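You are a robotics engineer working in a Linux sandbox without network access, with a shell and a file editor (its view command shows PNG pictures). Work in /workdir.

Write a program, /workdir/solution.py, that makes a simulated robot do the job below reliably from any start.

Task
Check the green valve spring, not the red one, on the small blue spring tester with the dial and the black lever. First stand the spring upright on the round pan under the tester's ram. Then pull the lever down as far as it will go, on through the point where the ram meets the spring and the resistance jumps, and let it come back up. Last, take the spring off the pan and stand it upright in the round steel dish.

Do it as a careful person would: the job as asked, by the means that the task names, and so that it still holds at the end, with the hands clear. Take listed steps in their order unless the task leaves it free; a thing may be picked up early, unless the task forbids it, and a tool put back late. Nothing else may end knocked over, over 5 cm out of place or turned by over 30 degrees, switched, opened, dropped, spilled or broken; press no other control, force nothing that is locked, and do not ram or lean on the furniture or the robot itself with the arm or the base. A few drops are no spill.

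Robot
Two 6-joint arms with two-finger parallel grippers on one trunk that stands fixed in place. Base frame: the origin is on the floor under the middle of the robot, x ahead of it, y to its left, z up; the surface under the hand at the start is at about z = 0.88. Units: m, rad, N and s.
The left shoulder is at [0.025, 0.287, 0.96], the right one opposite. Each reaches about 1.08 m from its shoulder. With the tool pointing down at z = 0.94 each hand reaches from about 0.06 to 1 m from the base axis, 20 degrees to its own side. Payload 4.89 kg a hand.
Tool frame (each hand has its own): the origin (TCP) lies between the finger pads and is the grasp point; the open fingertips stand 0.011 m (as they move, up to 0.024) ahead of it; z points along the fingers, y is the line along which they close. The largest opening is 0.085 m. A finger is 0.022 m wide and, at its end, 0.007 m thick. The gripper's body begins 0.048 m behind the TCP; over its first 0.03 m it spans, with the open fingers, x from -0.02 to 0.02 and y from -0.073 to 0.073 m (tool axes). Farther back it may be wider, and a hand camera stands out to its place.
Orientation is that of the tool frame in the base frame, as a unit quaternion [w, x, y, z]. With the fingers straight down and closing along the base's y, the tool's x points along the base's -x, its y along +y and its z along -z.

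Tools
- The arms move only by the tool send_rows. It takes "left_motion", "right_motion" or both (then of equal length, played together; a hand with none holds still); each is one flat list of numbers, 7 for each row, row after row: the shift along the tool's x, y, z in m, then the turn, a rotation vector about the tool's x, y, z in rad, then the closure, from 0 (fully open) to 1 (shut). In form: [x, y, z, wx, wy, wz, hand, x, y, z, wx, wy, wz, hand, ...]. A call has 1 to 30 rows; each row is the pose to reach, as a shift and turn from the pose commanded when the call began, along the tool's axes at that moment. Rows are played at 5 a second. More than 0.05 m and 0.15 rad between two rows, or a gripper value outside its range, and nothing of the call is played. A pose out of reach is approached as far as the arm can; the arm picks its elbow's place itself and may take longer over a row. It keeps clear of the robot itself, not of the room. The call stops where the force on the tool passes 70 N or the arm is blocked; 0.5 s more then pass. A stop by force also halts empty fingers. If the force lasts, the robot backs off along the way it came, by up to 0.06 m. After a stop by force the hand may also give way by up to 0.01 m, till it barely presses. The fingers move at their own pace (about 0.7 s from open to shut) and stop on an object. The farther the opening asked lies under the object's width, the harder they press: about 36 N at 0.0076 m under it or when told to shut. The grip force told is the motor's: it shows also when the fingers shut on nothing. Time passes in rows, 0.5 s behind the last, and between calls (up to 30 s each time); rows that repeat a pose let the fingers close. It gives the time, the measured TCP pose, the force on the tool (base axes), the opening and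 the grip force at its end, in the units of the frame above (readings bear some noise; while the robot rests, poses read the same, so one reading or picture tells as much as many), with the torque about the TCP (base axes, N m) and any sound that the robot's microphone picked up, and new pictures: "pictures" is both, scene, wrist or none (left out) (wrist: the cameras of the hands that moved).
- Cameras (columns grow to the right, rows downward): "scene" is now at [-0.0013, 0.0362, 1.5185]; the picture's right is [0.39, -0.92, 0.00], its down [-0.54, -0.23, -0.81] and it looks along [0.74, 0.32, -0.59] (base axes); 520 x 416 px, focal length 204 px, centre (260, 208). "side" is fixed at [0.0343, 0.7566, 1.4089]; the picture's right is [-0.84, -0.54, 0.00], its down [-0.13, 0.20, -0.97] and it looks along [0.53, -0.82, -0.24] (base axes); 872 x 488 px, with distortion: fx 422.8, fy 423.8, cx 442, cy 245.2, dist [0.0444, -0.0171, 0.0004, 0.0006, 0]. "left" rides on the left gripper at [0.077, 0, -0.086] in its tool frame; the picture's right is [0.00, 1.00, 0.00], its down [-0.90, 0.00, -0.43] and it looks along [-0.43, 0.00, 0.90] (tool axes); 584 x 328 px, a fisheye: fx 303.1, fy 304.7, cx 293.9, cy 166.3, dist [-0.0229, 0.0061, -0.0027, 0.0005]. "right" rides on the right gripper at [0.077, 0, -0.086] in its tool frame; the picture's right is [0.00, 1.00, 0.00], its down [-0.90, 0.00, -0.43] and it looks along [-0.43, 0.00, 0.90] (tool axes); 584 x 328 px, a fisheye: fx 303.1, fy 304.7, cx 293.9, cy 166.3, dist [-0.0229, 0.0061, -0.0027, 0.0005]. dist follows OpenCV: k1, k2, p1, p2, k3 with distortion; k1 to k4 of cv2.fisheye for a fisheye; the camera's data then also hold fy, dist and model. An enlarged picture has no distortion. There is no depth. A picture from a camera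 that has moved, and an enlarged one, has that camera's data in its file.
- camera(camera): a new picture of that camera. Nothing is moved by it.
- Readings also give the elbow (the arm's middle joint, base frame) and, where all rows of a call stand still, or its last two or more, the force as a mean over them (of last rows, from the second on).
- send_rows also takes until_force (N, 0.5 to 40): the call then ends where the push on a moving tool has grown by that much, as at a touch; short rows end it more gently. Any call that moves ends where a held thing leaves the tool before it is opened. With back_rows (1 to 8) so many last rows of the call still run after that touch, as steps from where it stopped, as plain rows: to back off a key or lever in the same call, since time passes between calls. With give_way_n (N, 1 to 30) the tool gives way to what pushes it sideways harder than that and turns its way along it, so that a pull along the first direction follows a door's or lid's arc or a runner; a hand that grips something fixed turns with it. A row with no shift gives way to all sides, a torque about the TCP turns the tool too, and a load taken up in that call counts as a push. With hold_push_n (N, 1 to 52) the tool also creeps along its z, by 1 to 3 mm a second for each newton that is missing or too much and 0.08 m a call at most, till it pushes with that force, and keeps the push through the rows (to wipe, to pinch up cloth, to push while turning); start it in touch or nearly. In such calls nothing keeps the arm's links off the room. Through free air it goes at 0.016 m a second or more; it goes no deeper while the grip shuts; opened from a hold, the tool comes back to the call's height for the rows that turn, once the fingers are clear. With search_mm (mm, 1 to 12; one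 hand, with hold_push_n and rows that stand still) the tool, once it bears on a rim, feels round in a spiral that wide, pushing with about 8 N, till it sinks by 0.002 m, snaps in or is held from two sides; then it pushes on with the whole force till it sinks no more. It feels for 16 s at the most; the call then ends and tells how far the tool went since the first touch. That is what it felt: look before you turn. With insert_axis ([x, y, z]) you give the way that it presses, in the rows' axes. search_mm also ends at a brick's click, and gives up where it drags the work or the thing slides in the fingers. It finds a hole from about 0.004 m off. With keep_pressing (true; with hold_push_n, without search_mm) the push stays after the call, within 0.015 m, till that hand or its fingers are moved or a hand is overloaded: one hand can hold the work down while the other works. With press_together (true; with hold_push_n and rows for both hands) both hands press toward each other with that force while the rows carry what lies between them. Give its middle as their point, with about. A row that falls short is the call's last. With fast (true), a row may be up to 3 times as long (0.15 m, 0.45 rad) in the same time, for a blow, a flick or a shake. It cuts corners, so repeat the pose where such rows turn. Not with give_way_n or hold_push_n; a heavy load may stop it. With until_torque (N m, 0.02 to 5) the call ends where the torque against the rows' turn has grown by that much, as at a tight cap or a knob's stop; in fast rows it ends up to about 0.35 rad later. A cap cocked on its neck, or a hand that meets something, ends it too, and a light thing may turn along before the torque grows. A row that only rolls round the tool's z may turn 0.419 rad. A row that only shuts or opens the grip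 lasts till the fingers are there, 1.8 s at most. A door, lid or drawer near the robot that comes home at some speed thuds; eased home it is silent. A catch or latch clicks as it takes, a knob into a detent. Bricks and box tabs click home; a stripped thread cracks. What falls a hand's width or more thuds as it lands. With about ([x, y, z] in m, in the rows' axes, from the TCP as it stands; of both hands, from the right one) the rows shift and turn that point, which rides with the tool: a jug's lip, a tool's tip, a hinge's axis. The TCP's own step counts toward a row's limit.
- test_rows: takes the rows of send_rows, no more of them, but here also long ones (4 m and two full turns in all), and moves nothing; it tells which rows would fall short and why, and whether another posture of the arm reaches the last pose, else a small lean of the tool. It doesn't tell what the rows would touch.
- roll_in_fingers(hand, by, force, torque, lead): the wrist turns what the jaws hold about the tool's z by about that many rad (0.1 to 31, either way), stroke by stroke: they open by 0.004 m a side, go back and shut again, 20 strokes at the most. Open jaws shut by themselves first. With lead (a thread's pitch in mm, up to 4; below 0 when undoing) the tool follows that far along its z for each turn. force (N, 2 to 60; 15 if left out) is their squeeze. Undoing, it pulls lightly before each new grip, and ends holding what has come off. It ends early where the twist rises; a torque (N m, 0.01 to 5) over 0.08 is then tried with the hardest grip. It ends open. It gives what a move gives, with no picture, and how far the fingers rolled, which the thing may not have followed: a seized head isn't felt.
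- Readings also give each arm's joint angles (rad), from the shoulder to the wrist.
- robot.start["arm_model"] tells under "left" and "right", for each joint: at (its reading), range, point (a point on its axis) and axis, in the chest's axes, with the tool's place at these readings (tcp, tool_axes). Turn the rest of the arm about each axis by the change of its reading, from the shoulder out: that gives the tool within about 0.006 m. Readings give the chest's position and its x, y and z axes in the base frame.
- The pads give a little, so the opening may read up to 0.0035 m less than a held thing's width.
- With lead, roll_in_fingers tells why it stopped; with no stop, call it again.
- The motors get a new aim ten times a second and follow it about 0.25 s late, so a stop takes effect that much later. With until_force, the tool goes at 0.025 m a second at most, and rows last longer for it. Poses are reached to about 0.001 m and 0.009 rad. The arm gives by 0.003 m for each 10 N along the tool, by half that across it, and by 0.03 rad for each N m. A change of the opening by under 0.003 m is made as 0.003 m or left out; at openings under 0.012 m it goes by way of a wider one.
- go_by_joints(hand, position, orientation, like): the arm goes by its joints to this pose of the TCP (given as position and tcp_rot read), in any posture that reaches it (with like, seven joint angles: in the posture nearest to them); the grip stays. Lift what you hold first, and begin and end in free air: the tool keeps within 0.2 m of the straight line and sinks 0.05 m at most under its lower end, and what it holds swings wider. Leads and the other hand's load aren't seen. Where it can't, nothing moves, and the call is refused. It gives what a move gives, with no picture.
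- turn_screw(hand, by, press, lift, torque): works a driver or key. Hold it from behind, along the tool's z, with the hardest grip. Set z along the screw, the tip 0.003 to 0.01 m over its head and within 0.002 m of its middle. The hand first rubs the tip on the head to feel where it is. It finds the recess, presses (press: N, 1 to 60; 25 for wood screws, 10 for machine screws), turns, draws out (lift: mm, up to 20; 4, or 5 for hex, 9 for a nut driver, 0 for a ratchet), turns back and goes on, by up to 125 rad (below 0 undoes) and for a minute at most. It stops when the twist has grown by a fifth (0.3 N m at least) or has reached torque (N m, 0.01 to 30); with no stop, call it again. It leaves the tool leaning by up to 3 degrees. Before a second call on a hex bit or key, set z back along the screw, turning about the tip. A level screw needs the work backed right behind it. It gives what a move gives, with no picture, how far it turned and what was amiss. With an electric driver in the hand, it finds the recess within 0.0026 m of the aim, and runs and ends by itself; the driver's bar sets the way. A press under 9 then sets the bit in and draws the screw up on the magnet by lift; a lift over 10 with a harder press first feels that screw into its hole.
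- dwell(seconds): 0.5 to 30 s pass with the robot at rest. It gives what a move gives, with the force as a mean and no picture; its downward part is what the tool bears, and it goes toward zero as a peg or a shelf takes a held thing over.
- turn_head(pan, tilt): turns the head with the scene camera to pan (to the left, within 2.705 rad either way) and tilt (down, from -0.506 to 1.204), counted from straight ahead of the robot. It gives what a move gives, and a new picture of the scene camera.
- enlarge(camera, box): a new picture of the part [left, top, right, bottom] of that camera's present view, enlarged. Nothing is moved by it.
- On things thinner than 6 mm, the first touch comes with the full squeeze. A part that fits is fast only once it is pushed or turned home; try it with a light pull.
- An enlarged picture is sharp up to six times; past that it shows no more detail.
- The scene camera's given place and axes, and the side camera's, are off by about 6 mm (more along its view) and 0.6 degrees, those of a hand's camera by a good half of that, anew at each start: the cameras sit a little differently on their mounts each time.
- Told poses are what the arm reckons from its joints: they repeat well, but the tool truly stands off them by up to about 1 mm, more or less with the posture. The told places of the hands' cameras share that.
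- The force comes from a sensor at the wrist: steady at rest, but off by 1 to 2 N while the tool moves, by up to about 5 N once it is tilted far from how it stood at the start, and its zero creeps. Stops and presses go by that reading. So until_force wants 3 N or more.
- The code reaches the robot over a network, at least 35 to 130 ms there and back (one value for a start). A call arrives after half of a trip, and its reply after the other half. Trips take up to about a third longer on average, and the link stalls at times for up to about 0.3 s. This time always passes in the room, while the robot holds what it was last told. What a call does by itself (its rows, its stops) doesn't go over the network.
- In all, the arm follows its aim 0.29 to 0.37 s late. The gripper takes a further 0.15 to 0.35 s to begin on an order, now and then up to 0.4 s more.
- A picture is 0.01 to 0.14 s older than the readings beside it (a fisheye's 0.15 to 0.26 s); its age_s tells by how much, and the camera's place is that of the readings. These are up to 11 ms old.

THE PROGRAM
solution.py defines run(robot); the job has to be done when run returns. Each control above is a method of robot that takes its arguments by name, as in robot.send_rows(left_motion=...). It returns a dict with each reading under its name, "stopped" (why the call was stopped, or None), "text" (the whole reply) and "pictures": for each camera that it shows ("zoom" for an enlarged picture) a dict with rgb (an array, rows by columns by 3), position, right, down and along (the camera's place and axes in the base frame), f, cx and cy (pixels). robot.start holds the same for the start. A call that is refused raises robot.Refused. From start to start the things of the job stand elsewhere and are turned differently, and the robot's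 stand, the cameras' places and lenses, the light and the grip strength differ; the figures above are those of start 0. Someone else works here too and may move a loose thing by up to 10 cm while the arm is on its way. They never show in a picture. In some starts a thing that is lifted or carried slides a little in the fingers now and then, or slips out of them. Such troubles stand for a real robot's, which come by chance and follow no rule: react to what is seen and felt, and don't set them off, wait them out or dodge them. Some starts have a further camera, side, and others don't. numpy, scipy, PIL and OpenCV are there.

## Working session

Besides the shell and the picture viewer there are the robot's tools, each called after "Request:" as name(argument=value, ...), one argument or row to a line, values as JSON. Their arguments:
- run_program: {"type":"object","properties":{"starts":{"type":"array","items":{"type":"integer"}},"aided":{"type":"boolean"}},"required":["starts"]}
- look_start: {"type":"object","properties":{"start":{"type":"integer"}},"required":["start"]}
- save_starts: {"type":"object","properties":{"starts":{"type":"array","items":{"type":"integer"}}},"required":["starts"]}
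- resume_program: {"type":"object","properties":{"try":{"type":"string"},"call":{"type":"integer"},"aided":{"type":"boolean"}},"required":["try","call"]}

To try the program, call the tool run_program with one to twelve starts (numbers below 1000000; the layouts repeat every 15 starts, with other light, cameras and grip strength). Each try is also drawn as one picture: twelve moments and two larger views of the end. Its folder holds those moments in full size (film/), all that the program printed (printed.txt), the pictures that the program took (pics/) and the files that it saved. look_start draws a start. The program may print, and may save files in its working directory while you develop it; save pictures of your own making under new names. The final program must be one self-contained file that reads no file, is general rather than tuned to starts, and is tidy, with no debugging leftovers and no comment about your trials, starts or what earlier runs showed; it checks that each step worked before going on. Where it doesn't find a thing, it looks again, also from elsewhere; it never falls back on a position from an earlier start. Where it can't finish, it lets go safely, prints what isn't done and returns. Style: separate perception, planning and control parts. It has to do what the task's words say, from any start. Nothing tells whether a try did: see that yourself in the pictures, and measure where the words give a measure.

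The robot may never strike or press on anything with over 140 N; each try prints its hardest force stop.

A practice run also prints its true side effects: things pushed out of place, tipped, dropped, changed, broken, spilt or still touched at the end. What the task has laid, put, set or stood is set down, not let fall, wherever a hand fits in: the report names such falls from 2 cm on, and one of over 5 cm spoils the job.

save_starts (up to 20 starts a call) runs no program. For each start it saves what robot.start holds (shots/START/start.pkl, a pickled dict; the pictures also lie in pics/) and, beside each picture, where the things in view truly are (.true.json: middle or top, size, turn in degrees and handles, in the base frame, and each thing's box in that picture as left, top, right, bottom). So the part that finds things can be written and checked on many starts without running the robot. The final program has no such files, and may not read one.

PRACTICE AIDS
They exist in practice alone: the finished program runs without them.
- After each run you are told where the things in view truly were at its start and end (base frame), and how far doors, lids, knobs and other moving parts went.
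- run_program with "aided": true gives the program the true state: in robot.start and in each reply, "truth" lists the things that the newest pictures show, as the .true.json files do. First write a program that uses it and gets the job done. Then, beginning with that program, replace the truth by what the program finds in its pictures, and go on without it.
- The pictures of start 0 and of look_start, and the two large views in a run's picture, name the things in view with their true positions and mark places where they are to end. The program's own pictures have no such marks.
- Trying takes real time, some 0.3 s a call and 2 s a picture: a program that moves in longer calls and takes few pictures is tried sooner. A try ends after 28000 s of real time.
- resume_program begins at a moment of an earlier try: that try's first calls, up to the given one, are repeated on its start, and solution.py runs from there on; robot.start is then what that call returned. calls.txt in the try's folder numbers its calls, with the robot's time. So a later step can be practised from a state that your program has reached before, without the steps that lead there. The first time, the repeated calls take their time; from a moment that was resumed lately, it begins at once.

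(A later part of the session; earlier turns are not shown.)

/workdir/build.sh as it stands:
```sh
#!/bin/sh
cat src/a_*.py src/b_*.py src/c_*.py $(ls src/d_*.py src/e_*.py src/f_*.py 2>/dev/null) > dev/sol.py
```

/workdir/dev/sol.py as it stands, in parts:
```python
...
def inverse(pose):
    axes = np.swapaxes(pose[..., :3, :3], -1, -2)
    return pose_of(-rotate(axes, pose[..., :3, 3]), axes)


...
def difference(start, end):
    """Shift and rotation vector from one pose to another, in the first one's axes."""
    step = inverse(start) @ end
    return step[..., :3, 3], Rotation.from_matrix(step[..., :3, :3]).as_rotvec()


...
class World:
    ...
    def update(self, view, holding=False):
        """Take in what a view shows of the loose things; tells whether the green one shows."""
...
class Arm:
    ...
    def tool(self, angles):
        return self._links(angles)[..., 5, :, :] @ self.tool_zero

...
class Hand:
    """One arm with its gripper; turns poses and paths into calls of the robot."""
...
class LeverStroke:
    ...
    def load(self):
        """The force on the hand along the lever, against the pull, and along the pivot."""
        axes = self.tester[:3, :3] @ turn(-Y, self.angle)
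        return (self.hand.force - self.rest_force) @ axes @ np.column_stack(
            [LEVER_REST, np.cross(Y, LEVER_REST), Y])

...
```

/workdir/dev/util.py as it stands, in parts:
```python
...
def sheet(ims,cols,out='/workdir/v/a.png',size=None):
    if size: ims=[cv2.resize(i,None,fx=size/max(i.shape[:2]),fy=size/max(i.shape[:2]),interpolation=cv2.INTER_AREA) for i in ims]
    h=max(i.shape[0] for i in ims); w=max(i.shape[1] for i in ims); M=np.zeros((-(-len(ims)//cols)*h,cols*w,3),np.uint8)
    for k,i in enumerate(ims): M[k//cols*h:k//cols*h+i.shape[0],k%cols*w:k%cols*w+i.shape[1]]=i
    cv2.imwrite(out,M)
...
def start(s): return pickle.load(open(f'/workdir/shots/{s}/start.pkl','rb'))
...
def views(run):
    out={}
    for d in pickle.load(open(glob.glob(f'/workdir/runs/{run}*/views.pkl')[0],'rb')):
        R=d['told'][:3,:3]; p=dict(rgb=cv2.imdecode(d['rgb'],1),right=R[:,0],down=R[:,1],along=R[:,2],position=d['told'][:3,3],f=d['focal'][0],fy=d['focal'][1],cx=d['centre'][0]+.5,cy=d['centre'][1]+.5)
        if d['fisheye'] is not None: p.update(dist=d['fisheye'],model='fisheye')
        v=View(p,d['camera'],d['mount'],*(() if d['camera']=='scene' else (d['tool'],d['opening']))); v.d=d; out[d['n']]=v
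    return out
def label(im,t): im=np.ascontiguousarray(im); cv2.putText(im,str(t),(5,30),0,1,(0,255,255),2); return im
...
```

Request:
run_program(
  starts=[0,1,2,3,4,5,6,7],
  aided=true,
)

```text
start 0: the program ran to its end; ended at 223 s after 110 calls; force stops 0; side effects: none; picture: runs/011_start0/film.png
truly, at the start (base frame, m): valve spring middle [0.58, -0.05, 0.897], turned -159.0 degrees; spring tester pan top [0.705, 0.1, 0.965], turned -90.0 degrees; spring tester lever middle [0.646, 0.054, 1.235], turned to -0.0 degrees (shut 0.0, open 75.0); parts dish top [0.548, 0.186, 0.894], turned 57.0 degrees
truly, at the end (base frame, m): valve spring middle [0.559, 0.186, 0.911], turned -127.0 degrees; spring tester pan top [0.705, 0.1, 0.965], turned -90.0 degrees; spring tester lever middle [0.646, 0.054, 1.235], turned to -0.0 degrees (shut 0.0, open 75.0); parts dish top [0.548, 0.186, 0.894], turned 57.0 degrees
truly, parts that move: spring tester lever turns from 0 (shut) to 75 (open) degrees: -0 at the start, -0 to 75 on the way, -0 at the end; spring tester ram slides from 0 (shut) to 40 (open) mm: 0 at the start, 0 to 40 on the way, 0 at the end; first spring retainer slides from 0 (shut) to 16 (open) mm: -0 at the start, -0 to 16 on the way, -0 at the end; second spring retainer slides from 0 (shut) to 16 (open) mm: -0 at the start, -0 to -0 on the way, -0 at the end; spark test button slides from 0 (shut) to 4 (open) mm: -0 at the start, -0 to -0 on the way, -0 at the end; spark plug tester switch turns from 0 (shut) to 90 (open) degrees: 0 at the start, 0 to 0 on the way, 0 at the end; spark plug tester hood turns from 0 (shut) to 100 (open) degrees: -0 at the start, -0 to -0 on the way, -0 at the end; plug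 cleaning button slides from 0 (shut) to 4 (open) mm: -0 at the start, -0 to -0 on the way, -0 at the end

[ 94 186.8]  see#94 left G - R - D -
[ 94 186.8] grip True c [-12.    0.   13.9] pitch 18.5 true [array([-12.4,   2.6,  11.7])] w 0.0356
[ 94 186.8] unload 0.5s at [0.552 0.188 0.929] z [ 0.95 -0.   -0.32] y [-0. -1.  0.] gap 6.1 worth 9.0 q5 -1.9
[ 94 186.8] travel 0.1s [ 0.4  -0.04  2.18  0.22 -1.95  0.13] (27, 0.044)
[ 96 190.4]  see#96 left G - R - D [2.8 1.9 1.8]
[ 96 190.4] grip True c [-11.1   0.   12.2] pitch 19.5 true [array([-12.4,   1.8,  12.1])] w 0.0356
[ 98 193.6]  see#98 left G - R - D -
[ 98 193.6] grip True c [-12.2   0.   13.4] pitch 18.0 true [array([-12.8,   1.5,  11.3])] w 0.0356
[101 199.6] STOP stopped in row 9 (left hand): the force on the tool changed by as much as was asked; the c
[101 202.1] feel True left 9.9 F [-1.5 -0.1  3.1] T [-0.06  0.26 -0.05]
[106 209.5]  see#106 left G (array([-0.5,  2.4,  1.8]), 1) R - D -
[106 209.5] travel 0.2s [-0.15 -0.15  0.85  0.7   1.57 -0.15] (164, 0.025)
Done: the spring was tested and stands in the dish.
[110 222.6] END

start 1: the program ran to its end; ended at 223 s after 108 calls; force stops 0; side effects: none; picture: runs/011_start1/film.png
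truly, at the start (base frame, m): valve spring middle [0.624, -0.144, 0.897], turned -59.0 degrees; spring tester pan top [0.755, -0.05, 0.965], turned -90.0 degrees; spring tester lever middle [0.696, -0.096, 1.235], turned to -0.0 degrees (shut 0.0, open 75.0); parts dish top [0.587, 0.121, 0.894], turned 27.0 degrees
truly, at the end (base frame, m): valve spring middle [0.599, 0.123, 0.911], turned -27.0 degrees; spring tester pan top [0.755, -0.05, 0.965], turned -90.0 degrees; spring tester lever middle [0.696, -0.096, 1.235], turned to -0.0 degrees (shut 0.0, open 75.0); parts dish top [0.587, 0.121, 0.894], turned 27.0 degrees
truly, parts that move: spring tester lever turns from 0 (shut) to 75 (open) degrees: -0 at the start, -0 to 75 on the way, -0 at the end; spring tester ram slides from 0 (shut) to 40 (open) mm: 0 at the start, 0 to 40 on the way, 0 at the end; first spring retainer slides from 0 (shut) to 16 (open) mm: -0 at the start, -0 to 16 on the way, -0 at the end; second spring retainer slides from 0 (shut) to 16 (open) mm: -0 at the start, -0 to -0 on the way, -0 at the end; spark test button slides from 0 (shut) to 4 (open) mm: -0 at the start, -0 to -0 on the way, -0 at the end; bearing heater lid turns from 0 (shut) to 100 (open) degrees: -0 at the start, -0 to -0 on the way, -0 at the end; bearing heater switch turns from 0 (shut) to 90 (open) degrees: 0 at the start, 0 to 0 on the way, 0 at the end; spark plug tester switch turns from 0 (shut) to 90 (open) degrees: 0 at the start, 0 to 0 on the way, 0 at the end
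rip True c [-10.8   0.   12.1] pitch 20.7 true [array([-11.3,  -0.3,  11. ])] w 0.0345
[ 93 186.2] unload 0.4s at [0.592 0.122 0.926] z [ 0.92  0.16 -0.35] y [ 0.17 -0.98  0.  ] gap 6.5 worth 9.8 q5 -2.2
[ 93 186.2] travel 0.1s [ 0.85  0.54  1.42 -0.07 -2.2   0.28] (15, 0.02)
[ 95 191.6]  see#95 right G - R - D [-0.6  1.5  0.9]
[ 95 191.6] grip True c [-11.    0.   11.2] pitch 18.3 true [array([-10.8,   0.4,  11.7])] w 0.0345
[ 97 195.4]  see#97 right G - R [242.8 335.4 -78.1] D [0.7 0.9 0.9]
[ 97 195.4] grip True c [-12.1   0.   12.8] pitch 17.9 true [array([-11.6,  -0. ,  11.6])] w 0.0345
[100 202.3] STOP stopped in row 8 (right hand): the force on the tool changed by as much as was asked; the 
[100 204.5] feel True left 11.5 F [1.8 1.1 0.8] T [-0.08  0.09 -0.06]
[105 211.4]  see#105 right G (array([-1.5,  0.8,  0.9]), 1) R - D [0.9 1.4 0.9]
[105 211.4] travel 0.2s [-0.15 -0.15  0.85  0.7   1.57 -0.15] (187, 0.032)
Done: the spring was tested and stands in the dish.
[108 222.9] END

start 2: the program ran to its end; ended at 209 s after 107 calls; force stops 0; side effects: none; picture: runs/011_start2/film.png
truly, at the start (base frame, m): valve spring middle [0.574, -0.129, 0.897], turned -161.0 degrees; spring tester pan top [0.755, -0.05, 0.965], turned -90.0 degrees; spring tester lever middle [0.696, -0.096, 1.235], turned to -0.0 degrees (shut 0.0, open 75.0); parts dish top [0.59, 0.014, 0.894], turned 110.0 degrees
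truly, at the end (base frame, m): valve spring middle [0.602, 0.017, 0.911], turned -161.0 degrees; spring tester pan top [0.755, -0.05, 0.965], turned -90.0 degrees; spring tester lever middle [0.696, -0.096, 1.235], turned to -0.0 degrees (shut 0.0, open 75.0); parts dish top [0.59, 0.014, 0.894], turned 110.0 degrees
truly, parts that move: spring tester lever turns from 0 (shut) to 75 (open) degrees: -0 at the start, -0 to 75 on the way, -0 at the end; spring tester ram slides from 0 (shut) to 40 (open) mm: 0 at the start, 0 to 40 on the way, 0 at the end; first spring retainer slides from 0 (shut) to 16 (open) mm: -0 at the start, -0 to 16 on the way, -0 at the end; second spring retainer slides from 0 (shut) to 16 (open) mm: -0 at the start, -0 to -0 on the way, -0 at the end; spark test button slides from 0 (shut) to 4 (open) mm: -0 at the start, -0 to -0 on the way, -0 at the end; bearing heater lid turns from 0 (shut) to 100 (open) degrees: -0 at the start, -0 to -0 on the way, -0 at the end; bearing heater switch turns from 0 (shut) to 90 (open) degrees: 0 at the start, 0 to 0 on the way, 0 at the end; spark plug tester hood turns from 0 (shut) to 100 (open) degrees: -0 at the start, -0 to -0 on the way, -0 at the end
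6 3.  2.1]
[ 92 176.5]  see#92 right G - R - D -
[ 92 176.5] grip True c [-11.3   0.   13. ] pitch 19.3 true [array([-11.7,  -0.4,  11.5])] w 0.0356
[ 92 176.5] unload 0.3s at [0.595 0.016 0.927] z [ 0.94 -0.   -0.33] y [-0. -1.  0.] gap 6.1 worth 9.3 q5 -2.3
[ 92 176.5] travel 0.1s [ 0.78  0.43  1.6   0.   -2.3   0.32] (17, 0.026)
[ 94 179.8]  see#94 right G - R - D -
[ 94 179.8] grip True c [-11.    0.   12.8] pitch 19.1 true [array([-11.8,  -0.2,  11.7])] w 0.0356
[ 96 182.6]  see#96 right G - R - D -
[ 96 182.6] grip True c [-11.1   0.   13.2] pitch 19.3 true [array([-11.3,  -0.8,  12.1])] w 0.0356
[ 99 188.1] STOP stopped in row 8 (right hand): the force on the tool changed by as much as was asked; the 
[ 99 190.3] feel True left 11.0 F [1.9 2.1 2.4] T [-0.09  0.47 -0.17]
[104 197.4]  see#104 right G (array([-0.5, -0.3,  1.2]), 1) R - D -
[104 197.4] travel 0.2s [-0.15 -0.15  0.85  0.7   1.57 -0.15] (188, 0.029)
Done: the spring was tested and stands in the dish.
[107 208.5] END

start 3: the program ran to its end; ended at 287 s after 71 calls; force stops 0; side effects: valve spring tipped; valve spring was dropped, not set down; spring tester lever was not taken as far as it goes; valve spring was let fall 7 cm into its place; picture: runs/011_start3/film.png
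truly, at the start (base frame, m): valve spring middle [0.739, -0.222, 0.897], turned -130.0 degrees; spring tester pan top [0.755, -0.1, 0.965], turned -90.0 degrees; spring tester lever middle [0.696, -0.146, 1.235], turned to -0.0 degrees (shut 0.0, open 75.0); parts dish top [0.545, 0.029, 0.894], turned 18.0 degrees
truly, at the end (base frame, m): valve spring middle [0.704, -0.277, 0.897], turned -141.0 degrees; spring tester pan top [0.755, -0.1, 0.965], turned -90.0 degrees; spring tester lever middle [0.696, -0.146, 1.235], turned to -0.0 degrees (shut 0.0, open 75.0); parts dish top [0.545, 0.029, 0.894], turned 18.0 degrees
truly, parts that move: spring tester lever turns from 0 (shut) to 75 (open) degrees: -0 at the start, -0 to -0 on the way, -0 at the end; spring tester ram slides from 0 (shut) to 40 (open) mm: 0 at the start, 0 to 0 on the way, 0 at the end; first spring retainer slides from 0 (shut) to 16 (open) mm: -0 at the start, -0 to -0 on the way, -0 at the end; second spring retainer slides from 0 (shut) to 16 (open) mm: -0 at the start, -0 to -0 on the way, -0 at the end; spark test button slides from 0 (shut) to 4 (open) mm: -0 at the start, -0 to -0 on the way, -0 at the end; bearing heater lid turns from 0 (shut) to 100 (open) degrees: -0 at the start, -0 to -0 on the way, -0 at the end; bearing heater switch turns from 0 (shut) to 90 (open) degrees: 0 at the start, 0 to 0 on the way, 0 at the end; spark plug tester switch turns from 0 (shut) to 90 (open) degrees: 0 at the start, 0 to 0 on the way, 0 at the end
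   1.57 -0.15] (1, 0.09)
[ 63 203.2] transfer 8.8s None
[ 63 203.2] travel 0.0s [-0.15 -0.15  0.85  0.7   1.57 -0.15] (1, 0.09)
[ 64 213.0] transfer 13.1s None
[ 64 213.0] travel 0.1s [-0.15 -0.15  0.85  0.7   1.57 -0.15] (1, 0.09)
[ 65 227.1] transfer 8.3s None
[ 65 227.1] travel 0.1s [-0.15 -0.15  0.85  0.7   1.57 -0.15] (1, 0.09)
[ 66 236.6] transfer 14.9s None
[ 66 236.6] travel 0.1s [-0.15 -0.15  0.85  0.7   1.57 -0.15] (1, 0.09)
[ 67 252.5] transfer 7.9s None
[ 67 252.5] travel 0.0s [-0.15 -0.15  0.85  0.7   1.57 -0.15] (1, 0.09)
[ 68 261.4] transfer 13.5s None
[ 68 261.4] travel 0.1s [-0.15 -0.15  0.85  0.7   1.57 -0.15] (1, 0.09)
[ 69 275.9] transfer 8.6s None
[ 69 275.9] travel 0.0s [-0.15 -0.15  0.85  0.7   1.57 -0.15] (1, 0.09)
[ 70 285.5] travel 0.1s [-0.15 -0.15  0.85  0.7   1.57 -0.15] (1, 0.09)
Stopped: too many setbacks. Not done: stand the green spring on the pan; pull the lever and let it come back up; stand the spring in the dish; take the hand away
[ 71 286.5] END

start 4: the program ran to its end; ended at 217 s after 107 calls; force stops 0; side effects: none; picture: runs/011_start4/film.png
truly, at the start (base frame, m): valve spring middle [0.534, -0.211, 0.897], turned 8.0 degrees; spring tester pan top [0.755, -0.1, 0.965], turned -90.0 degrees; spring tester lever middle [0.696, -0.146, 1.235], turned to -0.0 degrees (shut 0.0, open 75.0); parts dish top [0.587, -0.087, 0.894], turned 164.0 degrees
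truly, at the end (base frame, m): valve spring middle [0.6, -0.087, 0.911], turned 29.0 degrees; spring tester pan top [0.755, -0.1, 0.965], turned -90.0 degrees; spring tester lever middle [0.696, -0.146, 1.235], turned to -0.0 degrees (shut 0.0, open 75.0); parts dish top [0.587, -0.087, 0.894], turned 164.0 degrees
truly, parts that move: spring tester lever turns from 0 (shut) to 75 (open) degrees: -0 at the start, -0 to 75 on the way, -0 at the end; first spring retainer slides from 0 (shut) to 16 (open) mm: -0 at the start, -0 to 16 on the way, -0 at the end; spring tester ram slides from 0 (shut) to 40 (open) mm: 0 at the start, 0 to 40 on the way, 0 at the end; second spring retainer slides from 0 (shut) to 16 (open) mm: -0 at the start, -0 to -0 on the way, -0 at the end; bearing heater lid turns from 0 (shut) to 100 (open) degrees: -0 at the start, -0 to -0 on the way, -0 at the end; bearing heater switch turns from 0 (shut) to 90 (open) degrees: 0 at the start, 0 to 0 on the way, 0 at the end; spark test button slides from 0 (shut) to 4 (open) mm: -0 at the start, -0 to -0 on the way, -0 at the end; spark plug tester hood turns from 0 (shut) to 100 (open) degrees: -0 at the start, -0 to -0 on the way, -0 at the end
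 right G - R - D -
[ 92 183.5] grip True c [-11.5   0.   11.4] pitch 20.1 true [array([-12.5,  -0.1,  11.7])] w 0.0343
[ 92 183.5] unload 0.4s at [ 0.594 -0.09   0.927] z [ 0.81  0.47 -0.34] y [ 0.5  -0.87  0.  ] gap 6.4 worth 9.6 q5 -1.2
[ 92 183.5] travel 0.1s [ 0.18  0.05  2.08  0.18 -1.25 -0.12] (19, 0.049)
[ 94 186.7]  see#94 right G - R - D -
[ 94 186.7] grip True c [-11.1   0.   10.8] pitch 19.7 true [array([-12.9,  -1.1,  11.4])] w 0.0339
[ 96 190.4]  see#96 right G - R [223.8 569.4 -77.5] D -
[ 96 190.4] grip True c [-11.8   0.   12.9] pitch 21.7 true [array([-12.1,  -0.2,  11.1])] w 0.0339
[ 99 196.7] STOP stopped in row 7 (right hand): the force on the tool changed by as much as was asked; the 
[ 99 198.8] feel True left 11.3 F [-0.8 -0.1  1.6] T [-0.07  0.09 -0.14]
[104 206.2]  see#104 right G (array([-0.3, -0.5,  1.5]), 1) R - D -
[104 206.2] travel 0.2s [-0.15 -0.15  0.85  0.7   1.57 -0.15] (137, 0.059)
Done: the spring was tested and stands in the dish.
[107 216.7] END

start 5: the program ran to its end; ended at 482 s after 149 calls; force stops 0; side effects: valve spring tipped; picture: runs/011_start5/film.png
truly, at the start (base frame, m): valve spring middle [0.502, -0.095, 0.897], turned -30.0 degrees; spring tester pan top [0.705, 0.1, 0.965], turned -90.0 degrees; spring tester lever middle [0.646, 0.054, 1.235], turned to -0.0 degrees (shut 0.0, open 75.0); parts dish top [0.606, 0.281, 0.894], turned -89.0 degrees
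truly, at the end (base frame, m): valve spring middle [0.544, 0.099, 0.897], turned -128.0 degrees; spring tester pan top [0.705, 0.1, 0.965], turned -90.0 degrees; spring tester lever middle [0.646, 0.054, 1.235], turned to -0.0 degrees (shut 0.0, open 75.0); parts dish top [0.606, 0.281, 0.894], turned -89.0 degrees
truly, parts that move: spring tester lever turns from 0 (shut) to 75 (open) degrees: -0 at the start, -0 to 74.9 on the way, -0 at the end; spring tester ram slides from 0 (shut) to 40 (open) mm: 0 at the start, 0 to 40 on the way, 0 at the end; first spring retainer slides from 0 (shut) to 16 (open) mm: -0 at the start, -0 to 16 on the way, -0 at the end; second spring retainer slides from 0 (shut) to 16 (open) mm: -0 at the start, -0 to -0 on the way, -0 at the end; spark test button slides from 0 (shut) to 4 (open) mm: -0 at the start, -0 to -0 on the way, -0 at the end; spark plug tester switch turns from 0 (shut) to 90 (open) degrees: 0 at the start, 0 to 0 on the way, 0 at the end; spark plug tester hood turns from 0 (shut) to 100 (open) degrees: -0 at the start, -0 to -0 on the way, -0 at the end; plug cleaning button slides from 0 (shut) to 4 (open) mm: -0 at the start, -0 to -0 on the way, -0 at the end
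74.5] transfer 9.5s None
[140 374.5] travel 0.0s [-0.15 -0.15  0.85  0.7   1.57 -0.15] (2, 0.09)
[141 385.0] transfer 15.5s None
[141 385.0] travel 0.0s [-0.15 -0.15  0.85  0.7   1.57 -0.15] (1, 0.09)
[142 401.5] transfer 10.3s None
[142 401.5] travel 0.0s [-0.15 -0.15  0.85  0.7   1.57 -0.15] (1, 0.09)
[143 412.8] transfer 14.2s None
[143 412.8] travel 0.0s [-0.15 -0.15  0.85  0.7   1.57 -0.15] (1, 0.09)
[144 427.9] transfer 9.9s None
[144 427.9] travel 0.0s [-0.15 -0.15  0.85  0.7   1.57 -0.15] (1, 0.09)
[145 438.7] transfer 15.1s None
[145 438.7] travel 0.0s [-0.15 -0.15  0.85  0.7   1.57 -0.15] (1, 0.09)
[146 454.8] transfer 10.6s None
[146 454.8] travel 0.0s [-0.15 -0.15  0.85  0.7   1.57 -0.15] (1, 0.09)
[147 466.3] transfer 14.0s None
[147 466.3] travel 0.0s [-0.15 -0.15  0.85  0.7   1.57 -0.15] (1, 0.09)
[148 481.3] travel 0.1s [-0.15 -0.15  0.85  0.7   1.57 -0.15] (1, 0.09)
Stopped: too many setbacks. Not done: stand the spring in the dish; take the hand away
[149 482.2] END

start 6: the program ran to its end; ended at 389 s after 131 calls; force stops 0; side effects: spring tester lever was not taken as far as it goes; picture: runs/011_start6/film.png
truly, at the start (base frame, m): valve spring middle [0.383, -0.634, 0.897], turned 133.0 degrees; spring tester pan top [0.569, -0.569, 0.965], turned -135.0 degrees; spring tester lever middle [0.495, -0.56, 1.235], turned to -0.0 degrees (shut 0.0, open 75.0); parts dish top [0.511, -0.322, 0.894], turned 3.0 degrees
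truly, at the end (base frame, m): valve spring middle [0.383, -0.634, 0.897], turned 133.0 degrees; spring tester pan top [0.569, -0.569, 0.965], turned -135.0 degrees; spring tester lever middle [0.495, -0.56, 1.235], turned to -0.0 degrees (shut 0.0, open 75.0); parts dish top [0.511, -0.322, 0.894], turned 3.0 degrees
truly, parts that move: spring tester lever turns from 0 (shut) to 75 (open) degrees: -0 at the start, -0 to -0 on the way, -0 at the end; spring tester ram slides from 0 (shut) to 40 (open) mm: 0 at the start, 0 to 0 on the way, 0 at the end; second spring retainer slides from 0 (shut) to 16 (open) mm: -0 at the start, -0 to -0 on the way, -0 at the end; first spring retainer slides from 0 (shut) to 16 (open) mm: -0 at the start, -0 to -0 on the way, -0 at the end; spark test button slides from 0 (shut) to 4 (open) mm: -0 at the start, -0 to -0 on the way, -0 at the end; bearing heater lid turns from 0 (shut) to 100 (open) degrees: -0 at the start, -0 to -0 on the way, -0 at the end; bearing heater switch turns from 0 (shut) to 90 (open) degrees: 0 at the start, 0 to 0 on the way, 0 at the end; spark plug tester hood turns from 0 (shut) to 100 (open) degrees: -0 at the start, -0 to -0 on the way, -0 at the end
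91] y [-0.94 -0.34  0.  ] gap 5.6 worth 6.2 q5 -1.7', False)
[117 333.2] travel 0.1s [-0.8  -0.07  1.9  -0.91 -1.75  0.39] (59, 0.017)
[119 349.1]  see#119 right G - R - D -
[120 349.1]  see#120 right G - R - D -
[121 349.1]  see#121 right G - R [-204.6 -286.7    3. ] D -
[122 349.1]  see#122 scene G - R - D [ 0.4 -3.5  2. ]
[122 349.1] travel 0.1s [ 0.04 -0.39  1.97 -0.97 -1.95  0.5 ] (58, 0.016)
[124 354.0]  see#124 right G (array([-1.6, -0. ,  2. ]), 1) R [-0.6  1.7  2. ] D [ 1.9 -0.1  2. ]
[124 354.0] transfer 10.6s ('at [ 0.381 -0.632  0.915] z [ 0.14 -0.4  -0.91] y [-0.94 -0.34  0.  ] gap 5.6 worth 6.2 q5 -1.7', False)
[124 354.0] travel 0.1s [-0.8  -0.07  1.9  -0.91 -1.75  0.39] (59, 0.017)
[126 369.6]  see#126 right G - R - D -
[126 369.6] travel 0.5s [-0.15 -0.15  0.85  0.7   1.57 -0.15] (210, 0.018)
Stopped: too many setbacks. Not done: stand the green spring on the pan; pull the lever and let it come back up; stand the spring in the dish; take the hand away
[131 389.3] END

start 7: the program ran to its end; ended at 165 s after 90 calls; force stops 0; side effects: spring tester lever was not taken as far as it goes; picture: runs/011_start7/film.png
truly, at the start (base frame, m): valve spring middle [0.637, -0.174, 0.897], turned 166.0 degrees; spring tester pan top [0.755, -0.1, 0.965], turned -90.0 degrees; spring tester lever middle [0.696, -0.146, 1.235], turned to -0.0 degrees (shut 0.0, open 75.0); parts dish top [0.564, 0.023, 0.894], turned 31.0 degrees
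truly, at the end (base frame, m): valve spring middle [0.637, -0.174, 0.897], turned 166.0 degrees; spring tester pan top [0.755, -0.1, 0.965], turned -90.0 degrees; spring tester lever middle [0.696, -0.146, 1.235], turned to -0.0 degrees (shut 0.0, open 75.0); parts dish top [0.564, 0.023, 0.894], turned 31.0 degrees; first spring retainer middle [0.637, -0.174, 0.923], slid to -0.0 (shut 0.0, open 0.016); second spring retainer middle [0.59, -0.247, 0.923], slid to -0.0 (shut 0.0, open 0.016); valve spring middle [0.59, -0.247, 0.897], turned -90.0 degrees; steel parts dish middle [0.564, 0.023, 0.901], turned 31.0 degrees; spring tester ram middle [0.755, -0.1, 1.09], slid to 0.0 (shut 0.0, open 0.04); wheel bearing middle [0.58, -0.52, 0.897], turned -90.0 degrees; spark test button middle [0.745, 0.245, 0.955], slid to -0.0 (shut 0.0, open 0.004); spare spark plug middle [0.591, 0.27, 0.888], turned -90.0 degrees
truly, parts that move: spring tester lever turns from 0 (shut) to 75 (open) degrees: -0 at the start, -0 to -0 on the way, -0 at the end; spring tester ram slides from 0 (shut) to 40 (open) mm: 0 at the start, 0 to 0 on the way, 0 at the end; first spring retainer slides from 0 (shut) to 16 (open) mm: -0 at the start, -0 to -0 on the way, -0 at the end; second spring retainer slides from 0 (shut) to 16 (open) mm: -0 at the start, -0 to -0 on the way, -0 at the end; spark test button slides from 0 (shut) to 4 (open) mm: -0 at the start, -0 to -0 on the way, -0 at the end; bearing heater lid turns from 0 (shut) to 100 (open) degrees: -0 at the start, -0 to -0 on the way, -0 at the end
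[0.2 0.5 1.1] D -
[ 85 161.4] move miss (array([0.0031, 0.0034, 0.0263]), array([-0.0038,  0.0374,  0.0042])) [ 1.2  0.3 -1.6] [ 0.625  0.494  1.936  2.92   2.641 -2.121] clock: 161.4
left_position: [0.3656, 0.3305, 1.4382]
left_tcp_rot: [0.0, 0.0, 1.0, 0.0]
left_ft_force: [-0.2, 0.3, -0.4]
left_torque: [-0.04, -0.02, -0.01]
left_gripper_width: 0.0853
left_finger_force: 0.0
left_joint angles: [-0.15, -0.15, 0.0, 0.85, 0.7, 1.571, -0.15]
left_elbow: [-0.0019, 0.4041, 
Setback: the hand fell short of its pose
[ 86 162.3] travel 0.4s [-0.15 -0.15  0.85  0.7   1.57 -0.15] (207, 0.023)
Setback: a move was refused: row 1 steps farther than a row can; nothing moved
[ 88 163.6] travel 0.4s [-0.15 -0.15  0.85  0.7   1.57 -0.15] (207, 0.023)
Setback: a move was refused: row 1 steps farther than a row can; nothing moved
Stopped: too many setbacks. Not done: stand the green spring on the pan; pull the lever and let it come back up; stand the spring in the dish; take the hand away
[ 90 165.0] END
```

```bash
cd /workdir && cat > lg.sh <<'E'
#!/bin/sh
# lg.sh run_start from to
cut -c1-170 /workdir/runs/$1/printed.txt | grep -v '^ *$' | grep -v '  aim' | grep -v '^left_\|^right_\|^chest\|^head' | sed -n "${2:-1},${3:-60}p"
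E
chmod +x lg.sh; for s in 0 1 2 3 4 5 6 7; do grep -h 'survey\|pads' runs/011_start$s/printed.txt | cut -c1-100 | tr '\n' ' '; echo; done; echo; ./lg.sh 011_start3 14 42; echo; ./lg.sh 011_start7 14 34
```

```text
[ 18  23.6] pads [-1.2797 -1.1921 -4.2159] 0.94 [ 18  23.6] survey True left tester [1.6 3.9 1.8] yaw 0.26 mount [-0.0013 -0.001  -0.0044  0.0009 -0 
[ 18  21.9] pads [-2.4384 -3.3931 -5.7468] 0.96 [ 18  21.9] survey True right tester [-1.1 -0.1  0.9] yaw 0.13 mount [-0.0027 -0.0031 -0.006   0.000 
[ 18  21.6] pads [2.6196 3.569  5.6987] 0.93 [ 18  21.6] survey True right tester [0.2 0.  1.2] yaw -0.07 mount [ 0.0024  0.0037  0.0056  0.0014  
[ 18  21.7] pads [-3.7606 -4.159   1.8261] 0.97 [ 18  21.7] survey True right tester [-0.9  0.3  2.2] yaw -0.06 mount [-0.0041 -0.0039  0.001   0.00 [ 55 111.4] pads [-3.4126  2.9072  3.4167] 0.94 [ 55 111.4] survey True left tester [-0.2  0.6  2.2] yaw -0.02 mount [-0.0033  0.0032  0.0031 -0.002 
[ 18  22.4] pads [-4.1999 -1.6954 -1.7038] 0.96 [ 18  22.4] survey True right tester [-0.7 -0.4  1.5] yaw 0.14 mount [-0.0042 -0.0015 -0.002  -0.005 
[ 18  22.7] pads [-0.8786  0.2011 -0.9811] 1.0 [ 18  22.7] survey True left tester [-0.2  0.1  2.2] yaw -0.15 mount [-0.0008  0.0006 -0.0014 -0.004 [132 272.4] pads [ 4.8027 -7.0364 -2.802 ] 0.92 [132 272.4] survey True right tester [-0.1 -0.5  1.5] yaw -0.09 mount [ 0.0045 -0.0068 -0.0031 -0.00 
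[ 18  22.2] pads [ 1.1538 -1.5147  6.3738] 0.88 [ 18  22.2] survey True right tester [ 1.2 -2.2  2. ] yaw -45.28 mount [ 0.0011 -0.0016  0.0063 -0.0 
[ 18  22.0] pads [-1.491   1.2497 -5.1525] 0.96 [ 18  22.0] survey True right tester [-1.8  1.8  1.1] yaw 0.08 mount [-0.0018  0.0013 -0.0057  0.001 

[ 18  21.7] transfer 2.8s ('at [ 0.73  -0.224  0.913] z [ 0.88  0.32 -0.34] y [ 0.34 -0.94  0.  ] gap 7.4 worth 10.2 q5 -1.2', True)
[ 19  33.6] travel 0.1s [-0.09  0.23  1.9   0.18 -1.16 -0.16] (38, 0.048)
[ 21  35.9]  see#21 right G (array([-1.3, -0.9,  2.2]), 1) R [-1.6 -0.5  2.2] D -
[ 23  38.9]  see#23 right G (array([-1. ,  0. ,  2.2]), 1) R - D -
[ 26  44.6]  see#26 right G (array([-0.8, -0.1,  2.2]), 1) R - D -
[ 27  47.4] clasp True 0.0347 29.6 F [0.6 0.8 0.3]
[ 31  52.8]  see#31 right G - R [-0.8  0.1  2.2] D -
[ 31  52.8] grip False c [-38.8   0.   22.5] pitch 18.8 true [array([-74.5,  34.1,  48.2])] w 0.0307
[ 31  52.8] unload 0.3s at [ 0.605 -0.301  0.943] z [ 0.93  0.16 -0.32] y [ 0.17 -0.98  0.  ] gap 35.6 worth 17.1 q5 -1.2
[ 31  52.8] travel 0.1s [-0.26 -0.17  2.24  0.15 -1.16 -0.15] (38, 0.052)
[ 32  52.8] STOP stopped in row 1 (right hand): the held thing left the tool; the commanded pose is now the
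Setback: stopped in row 1 (right hand): the held thing left the tool; the commanded pose is now the measured one
[ 34  57.4]  see#34 right G (array([  7.1, -13.4,   3.2]), 0) R [-0.4  0.1  2.2] D -
[ 34  57.4] transfer 3.9s ('at [ 0.701 -0.279  0.911] z [ 0.32 -0.38 -0.87] y [0.76 0.65 0.  ] gap 3.9 worth 3.7 q5 2.0', False)
[ 34  57.4] travel 0.2s [0.22 0.32 1.68 2.26 2.03 1.02] (146, 0.015)
[ 39  74.9]  see#39 right G (array([-2. ,  2. ,  3.2]), 0) R [-21.6  12.8   3.2] D -
[ 39  74.9] transfer 12.4s None
[ 39  74.9] travel 0.2s [-0.15 -0.15  0.85  0.7   1.57 -0.15] (133, 0.014)
[ 41  95.1] travel 0.2s [ 0.87  0.12  1.68  0.23 -2.23 -0.  ] (172, 0.052)
[ 46 105.1] travel 0.1s [ 0.38  0.08  1.67 -0.23 -1.36 -0.09] (49, 0.053)
[ 49 107.4] travel 0.1s [ 0.81  0.4   1.08 -0.9  -2.01  0.42] (87, 0.055)
[ 52 109.7] travel 0.1s [ 0.78  0.28  1.44 -0.31 -2.08  0.24] (36, 0.055)
[ 55 111.4] pads [-3.4126  2.9072  3.4167] 0.94
[ 55 111.4]  see#3 scene G (array([-3.6,  0.7,  2.2]), 1) R [  7.  -87.5   2.2] D [0.1 2.3 2.2]
[ 55 111.4]  see#9 right G (array([-0.9,  2.1,  2.2]), 1) R - D -
[ 55 111.4]  see#12 right G (array([-0.4,  1.8,  2.2]), 1) R [-0.8  2.   2.2] D -
[ 55 111.4]  see#15 right G (array([0. , 1.3, 2.2]), 1) R [ 10.6 -86.4   2.2] D [1.7 1.5 2.2]
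[ 55 111.4]  see#18 right G (array([-2. ,  1. ,  2.2]), 1) R - D [-0.2  3.7  2.2]
[ 55 111.4]  see#46 left G (array([ 11. , -19.3,   3.2]), 0) R - D -

[ 18  22.0] transfer 3.4s ('at [ 0.629 -0.168  0.907] z [ 0.71 -0.59 -0.39] y [-0.64 -0.77  0.  ] gap 7.4 worth 4.6 q5 2.7', True)
[ 19  32.7] travel 2.8s [ 0.64  0.5   1.95  2.95  2.68 -2.12] (289, 0.021)
[ 24  50.1]  see#24 right G (array([-0.2,  0.7,  1.1]), 1) R [-0.1  0.7  1.1] D -
[ 25  52.1] move miss (array([0.002 , 0.0012, 0.0227]), array([-0.0031,  0.0213,  0.0059])) [ 1.2  0.1 -1. ] [ 0.621  0.504  1.941  2.957  2.651 -2.143] clock: 52.1
Setback: the hand fell short of its pose
[ 26  53.0] transfer 3.5s ('at [ 0.631 -0.169  0.907] z [ 0.71 -0.59 -0.39] y [-0.64 -0.77  0.  ] gap 6.6 worth 9.1 q5 2.7', True)
[ 26  53.0] travel 0.1s [ 0.63  0.5   1.94  2.95  2.68 -2.13] (3, 0.021)
[ 28  57.5]  see#28 right G (array([0.1, 0.5, 1.1]), 1) R [0.2 0.2 1.1] D -
[ 29  59.6] move miss (array([0.0026, 0.0021, 0.0246]), array([-0.0058,  0.0299, -0.001 ])) [ 0.3 -0.2 -0.7] [ 0.621  0.499  1.941  2.944  2.644 -2.131] clock: 59.6
Setback: the hand fell short of its pose
[ 30  60.5] transfer 3.2s ('at [ 0.631 -0.169  0.907] z [ 0.71 -0.59 -0.39] y [-0.64 -0.77  0.  ] gap 6.3 worth 8.8 q5 2.7', True)
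[ 30  60.5] travel 0.0s [ 0.63  0.5   1.94  2.95  2.68 -2.13] (3, 0.021)
[ 32  64.7]  see#32 right G (array([0.1, 0.5, 1.1]), 1) R [0.3 0.2 1.1] D -
[ 33  66.5] move miss (array([0.0032, 0.0034, 0.0264]), array([-0.0038,  0.0374,  0.0042])) [ 1.4  0.2 -1.4] [ 0.625  0.494  1.936  2.92   2.641 -2.121] clock: 66.5
Setback: the hand fell short of its pose
[ 34  67.4] transfer 3.8s ('at [ 0.632 -0.169  0.907] z [ 0.71 -0.59 -0.39] y [-0.64 -0.77  0.  ] gap 6.3 worth 8.8 q5 2.7', True)
[ 34  67.4] travel 0.1s [ 0.63  0.5   1.94  2.95  2.68 -2.13] (3, 0.021)
[ 36  72.2]  see#36 right G (array([0. , 0.7, 1.1]), 1) R [0.2 0.5 1.1] D -
[ 37  74.1] move miss (array([0.0031, 0.0034, 0.0263]), array([-0.0038,  0.0374,  0.0042])) [ 1.2  0.  -1.1] [ 0.625  0.494  1.936  2.92   2.641 -2.121] clock: 74.1
Setback: the hand fell short of its pose
[ 38  75.0] transfer 3.5s ('at [ 0.631 -0.169  0.907] z [ 0.71 -0.59 -0.39] y [-0.64 -0.77  0.  ] gap 6.4 worth 8.9 q5 2.7', True)
```

```bash
cd /workdir && sed -n '24,26p' runs/011_start7/calls.txt | cut -c1-300; ./lg.sh 011_start5 52 200 | grep -v 'see#[0-9]* scene' | head -48; echo; ./lg.sh 011_start6 8 30
```

```text
24 50.2 s enlarge
25 52.1 s send_rows
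26 53.0 s send_rows
[100 201.2]  see#100 left G (array([-2. ,  0.2,  2.2]), 1) R - D -
[102 205.5]  see#102 left G (array([-1. , -0.2,  2.2]), 1) R - D -
[105 213.9] clasp True 0.0339 31.5 F [-0.5 -1.1  3.1]
[109 219.4]  see#109 left G - R - D -
[109 219.4] grip False c [-13.8   0.   15.7] pitch 18.9 true [array([-13.7,  -0.1,  14.7])] w 0.0339
[109 219.4] unload 0.5s at [0.608 0.278 0.931] z [ 0.89  0.32 -0.32] y [ 0.34 -0.94  0.  ] gap 8.8 worth 12.0 q5 -2.2
[109 219.4] travel 0.1s [ 0.34  0.12  2.01  0.14 -2.21  0.26] (26, 0.039)
[110 219.4] STOP stopped in row 6 (left hand): the held thing left the tool; the commanded pose is now the 
Setback: stopped in row 6 (left hand): the held thing left the tool; the commanded pose is now the measured one
[112 224.4]  see#112 left G - R - D [-0.4 -0.   2.2]
[113 224.4]  see#113 left G - R - D [0.  0.1 2.2]
[114 224.4] transfer 15.0s None
[114 224.4] travel 0.4s [-0.15 -0.15  0.85  0.7   1.57 -0.15] (189, 0.027)
[118 256.4] travel 0.2s [ 0.88  0.16  1.69  0.28 -2.24  0.  ] (174, 0.051)
[123 266.5] travel 0.1s [ 0.86  0.24  1.5  -0.32 -2.15  0.28] (29, 0.045)
[126 268.3] travel 0.1s [ 0.9   0.35  1.15 -0.91 -2.07  0.49] (36, 0.045)
[129 270.0] travel 0.1s [ 0.44 -0.01  1.76 -0.22 -1.42 -0.07] (91, 0.047)
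[132 272.4] pads [ 4.8027 -7.0364 -2.802 ] 0.92
[132 272.4]  see#9 left G - R - D -
[132 272.4]  see#12 left G (array([-1. , -0. ,  1.5]), 1) R [-1.1 -0.   1.5] D -
[132 272.4]  see#15 left G (array([-1.3, -0. ,  1.5]), 1) R [-2.1  0.9  1.5] D [-0.5 -0.4  1.5]
[132 272.4]  see#18 left G - R [-1.2  1.   1.5] D [-0.5  0.4  1.5]
[132 272.4]  see#123 right G - R - D -
[132 272.4]  see#126 right G (array([ 0.2, -1.9,  2.5]), 0) R [-3.1  0.8  1.5] D [2.1 2.6 1.5]
[132 272.4]  see#129 right G (array([-1.8, -2.7,  2.5]), 0) R [-2.1  0.6  1.5] D [2.1 1.6 1.5]
[132 272.4]  see#132 right G (array([-0. , -4.2,  2.5]), 0) R - D [1.2 3.6 1.5]
[132 272.4] survey True right tester [-0.1 -0.5  1.5] yaw -0.09 mount [ 0.0045 -0.0068 -0.0031 -0.0073 -0.001   0.006 ]
[132 272.4] transfer 11.7s None
[132 272.4] travel 0.1s [-0.15 -0.15  0.85  0.7   1.57 -0.15] (145, 0.061)
[135 302.4] transfer 16.5s None
[135 302.4] travel 0.1s [-0.15 -0.15  0.85  0.7   1.57 -0.15] (1, 0.09)
[136 319.9] transfer 11.2s None
[136 319.9] travel 0.0s [-0.15 -0.15  0.85  0.7   1.57 -0.15] (1, 0.09)
[137 332.0] transfer 15.5s None
[137 332.0] travel 0.1s [-0.15 -0.15  0.85  0.7   1.57 -0.15] (1, 0.09)
[138 348.5] transfer 9.8s None
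[138 348.5] travel 0.0s [-0.15 -0.15  0.85  0.7   1.57 -0.15] (1, 0.09)
[139 359.3] transfer 14.3s None
[139 359.3] travel 0.0s [-0.15 -0.15  0.85  0.7   1.57 -0.15] (1, 0.09)
[140 374.5] transfer 9.5s None
[140 374.5] travel 0.0s [-0.15 -0.15  0.85  0.7   1.57 -0.15] (2, 0.09)
[141 385.0] transfer 15.5s None
[141 385.0] travel 0.0s [-0.15 -0.15  0.85  0.7   1.57 -0.15] (1, 0.09)
[142 401.5] transfer 10.3s None
[142 401.5] travel 0.0s [-0.15 -0.15  0.85  0.7   1.57 -0.15] (1, 0.09)
[143 412.8] transfer 14.2s None
[143 412.8] travel 0.0s [-0.15 -0.15  0.85  0.7   1.57 -0.15] (1, 0.09)
[144 427.9] transfer 9.9s None

[ 18  22.2]  see#3 scene G (array([-0.5, -1.1,  2. ]), 1) R [-129.4   78.4    2. ] D [ 1.9 -2.3  2. ]
[ 18  22.2]  see#9 right G (array([-1.5,  0.8,  2. ]), 1) R - D -
[ 18  22.2]  see#12 right G - R - D [ 2.7 -0.6  2. ]
[ 18  22.2]  see#15 right G (array([-0.1, -0.3,  2. ]), 1) R [0.6 0.7 2. ] D [ 4.3 -1.   2. ]
[ 18  22.2]  see#18 right G - R - D -
[ 18  22.2] survey True right tester [ 1.2 -2.2  2. ] yaw -45.28 mount [ 0.0011 -0.0016  0.0063 -0.0018 -0.0016 -0.0032]
[ 18  22.2] transfer 10.2s ('at [ 0.382 -0.632  0.915] z [ 0.14 -0.4  -0.91] y [-0.94 -0.34  0.  ] gap 6.3 worth 6.3 q5 -1.7', False)
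[ 19  39.2] travel 0.1s [-0.79 -0.06  1.89 -0.91 -1.75  0.39] (80, 0.016)
[ 21  43.3]  see#21 right G - R - D -
[ 22  43.3]  see#22 right G - R - D -
[ 23  43.3]  see#23 right G - R [-203.6 -285.8    3. ] D -
[ 24  43.3]  see#24 scene G - R - D [ 0.4 -3.5  2. ]
[ 24  43.3] travel 0.1s [ 0.04 -0.39  1.97 -0.97 -1.95  0.5 ] (58, 0.016)
[ 26  48.1]  see#26 right G (array([-2.1,  0.1,  2. ]), 1) R [-1.1  1.8  2. ] D [ 1.1 -0.6  2. ]
[ 26  48.1] transfer 11.6s ('at [ 0.38  -0.632  0.915] z [ 0.14 -0.4  -0.91] y [-0.94 -0.34  0.  ] gap 5.4 worth 6.0 q5 -1.7', False)
[ 26  48.1] travel 0.1s [-0.8  -0.07  1.9  -0.91 -1.75  0.39] (59, 0.018)
[ 28  64.7]  see#28 right G - R - D -
[ 29  64.7]  see#29 right G - R - D -
[ 30  64.7]  see#30 right G - R [-202.6 -287.3    3. ] D -
[ 31  64.7]  see#31 scene G - R - D [ 0.4 -3.5  2. ]
[ 31  64.7] travel 0.1s [ 0.04 -0.39  1.97 -0.97 -1.95  0.5 ] (58, 0.017)
[ 33  69.7]  see#33 right G (array([-1.8, -0.2,  2. ]), 1) R [-0.8  1.3  2. ] D [ 1.2 -0.4  2. ]
[ 33  69.7] transfer 12.0s ('at [ 0.38  -0.632  0.915] z [ 0.14 -0.4  -0.91] y [-0.94 -0.34  0.  ] gap 5.6 worth 6.2 q5 -1.7', False)
```

```bash
cd /workdir/dev && cat > show.py <<'E'
from util import *
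ims=[]
for a in sys.argv[2:]:
    r,ns=a.split(':'); V=views(r)
    for n in ns.split(','):
        ims.append(label(V[int(n)].rgb[...,::-1],r[-2:]+':'+n))
c=int(sys.argv[1]); sheet(ims,c,size=min(584,1500//c))
E
python3 show.py 4 011_start3:26,31,34,39 011_start6:15,18,21,22
```

```text
(no output)
```

View /workdir/v/a.png

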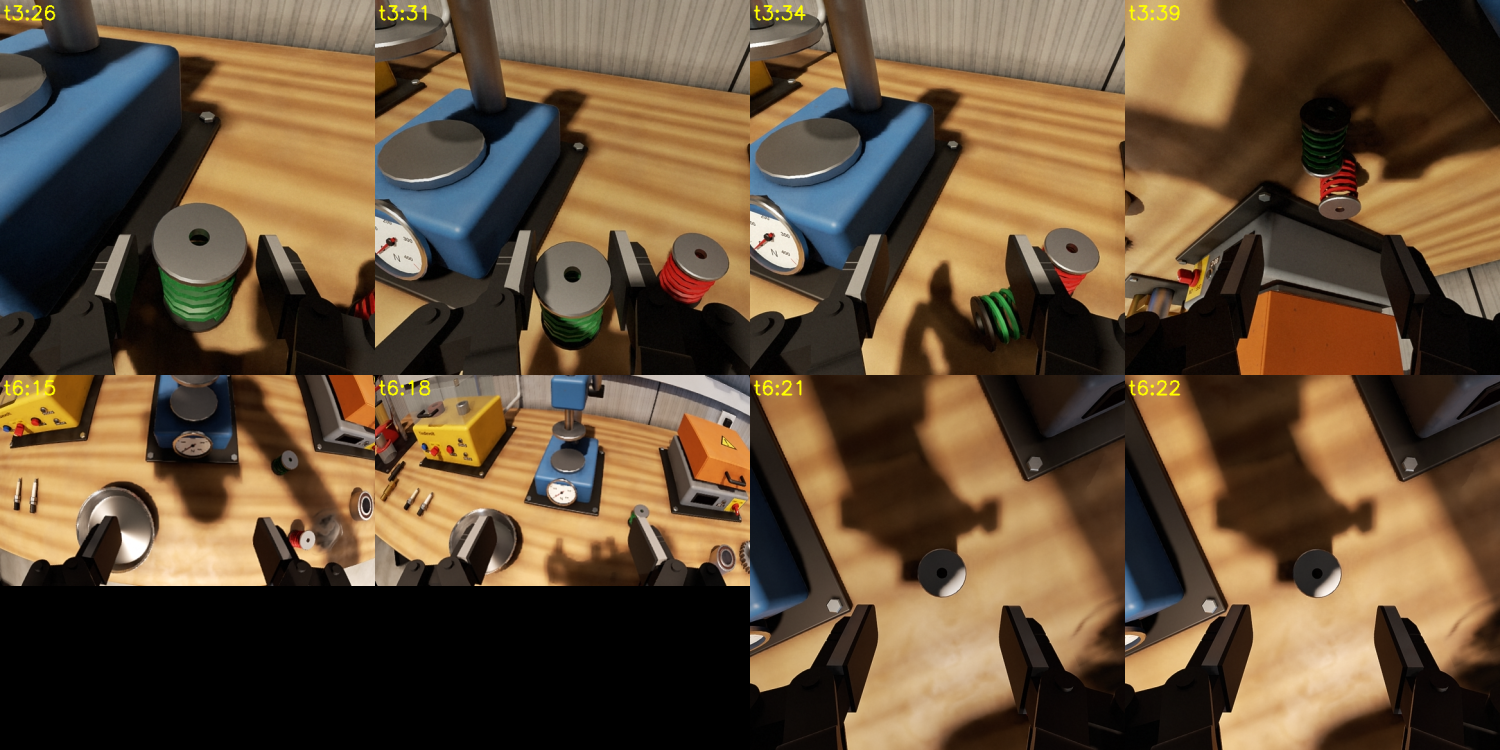

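```bash
cd /workdir && ./build.sh && cat dev/sol.py > solution.py && cat >> solution.py <<'E'

import pickle
def run(robot):
    np.set_printoptions(precision=2, suppress=True, linewidth=170)
    st = dict(robot.start); st.update(robot.dwell(seconds=0.5))
    if 'arm_model' not in st: st['arm_model'] = pickle.load(open('/workdir/shots/7/start.pkl','rb'))['arm_model']
    h = Hand(robot, 'right', st); q = h.angles; out = []
    def test(path):
        sh, sp = difference(np.eye(4), inverse(h.pose) @ h.arm.tool(path))
        r = robot.test_rows(right_motion=np.column_stack([sh, sp, np.zeros(len(sh))]).ravel().tolist())
        return r['text']
    for j, d in ((3, .5), (3, -.5), (4, .4), (4, -.6), (5, 1.5), (5, -1.), (2, .4)):
        path = q + np.linspace(0, d, 21)[1:, None] * np.eye(6)[j]
        print(q, j, d, test(path)[:420])
E
python3 - <<'E'
import pickle,numpy as np
d=pickle.load(open('/workdir/shots/7/start.pkl','rb')); print(np.round(d['arm_model']['right']['range'],2).tolist(), np.round(d['arm_model']['left']['range'],2).tolist())
E
```

```text
[[-2.97, 2.97], [-1.66, 1.95], [0.0, 0.0], [0.03, 2.86], [-1.15, 4.76], [-2.97, 2.97], [-3.05, 3.05]] [[-2.97, 2.97], [-1.66, 1.95], [0.0, 0.0], [0.03, 2.86], [-1.15, 4.76], [-2.97, 2.97], [-3.05, 3.05]]
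```

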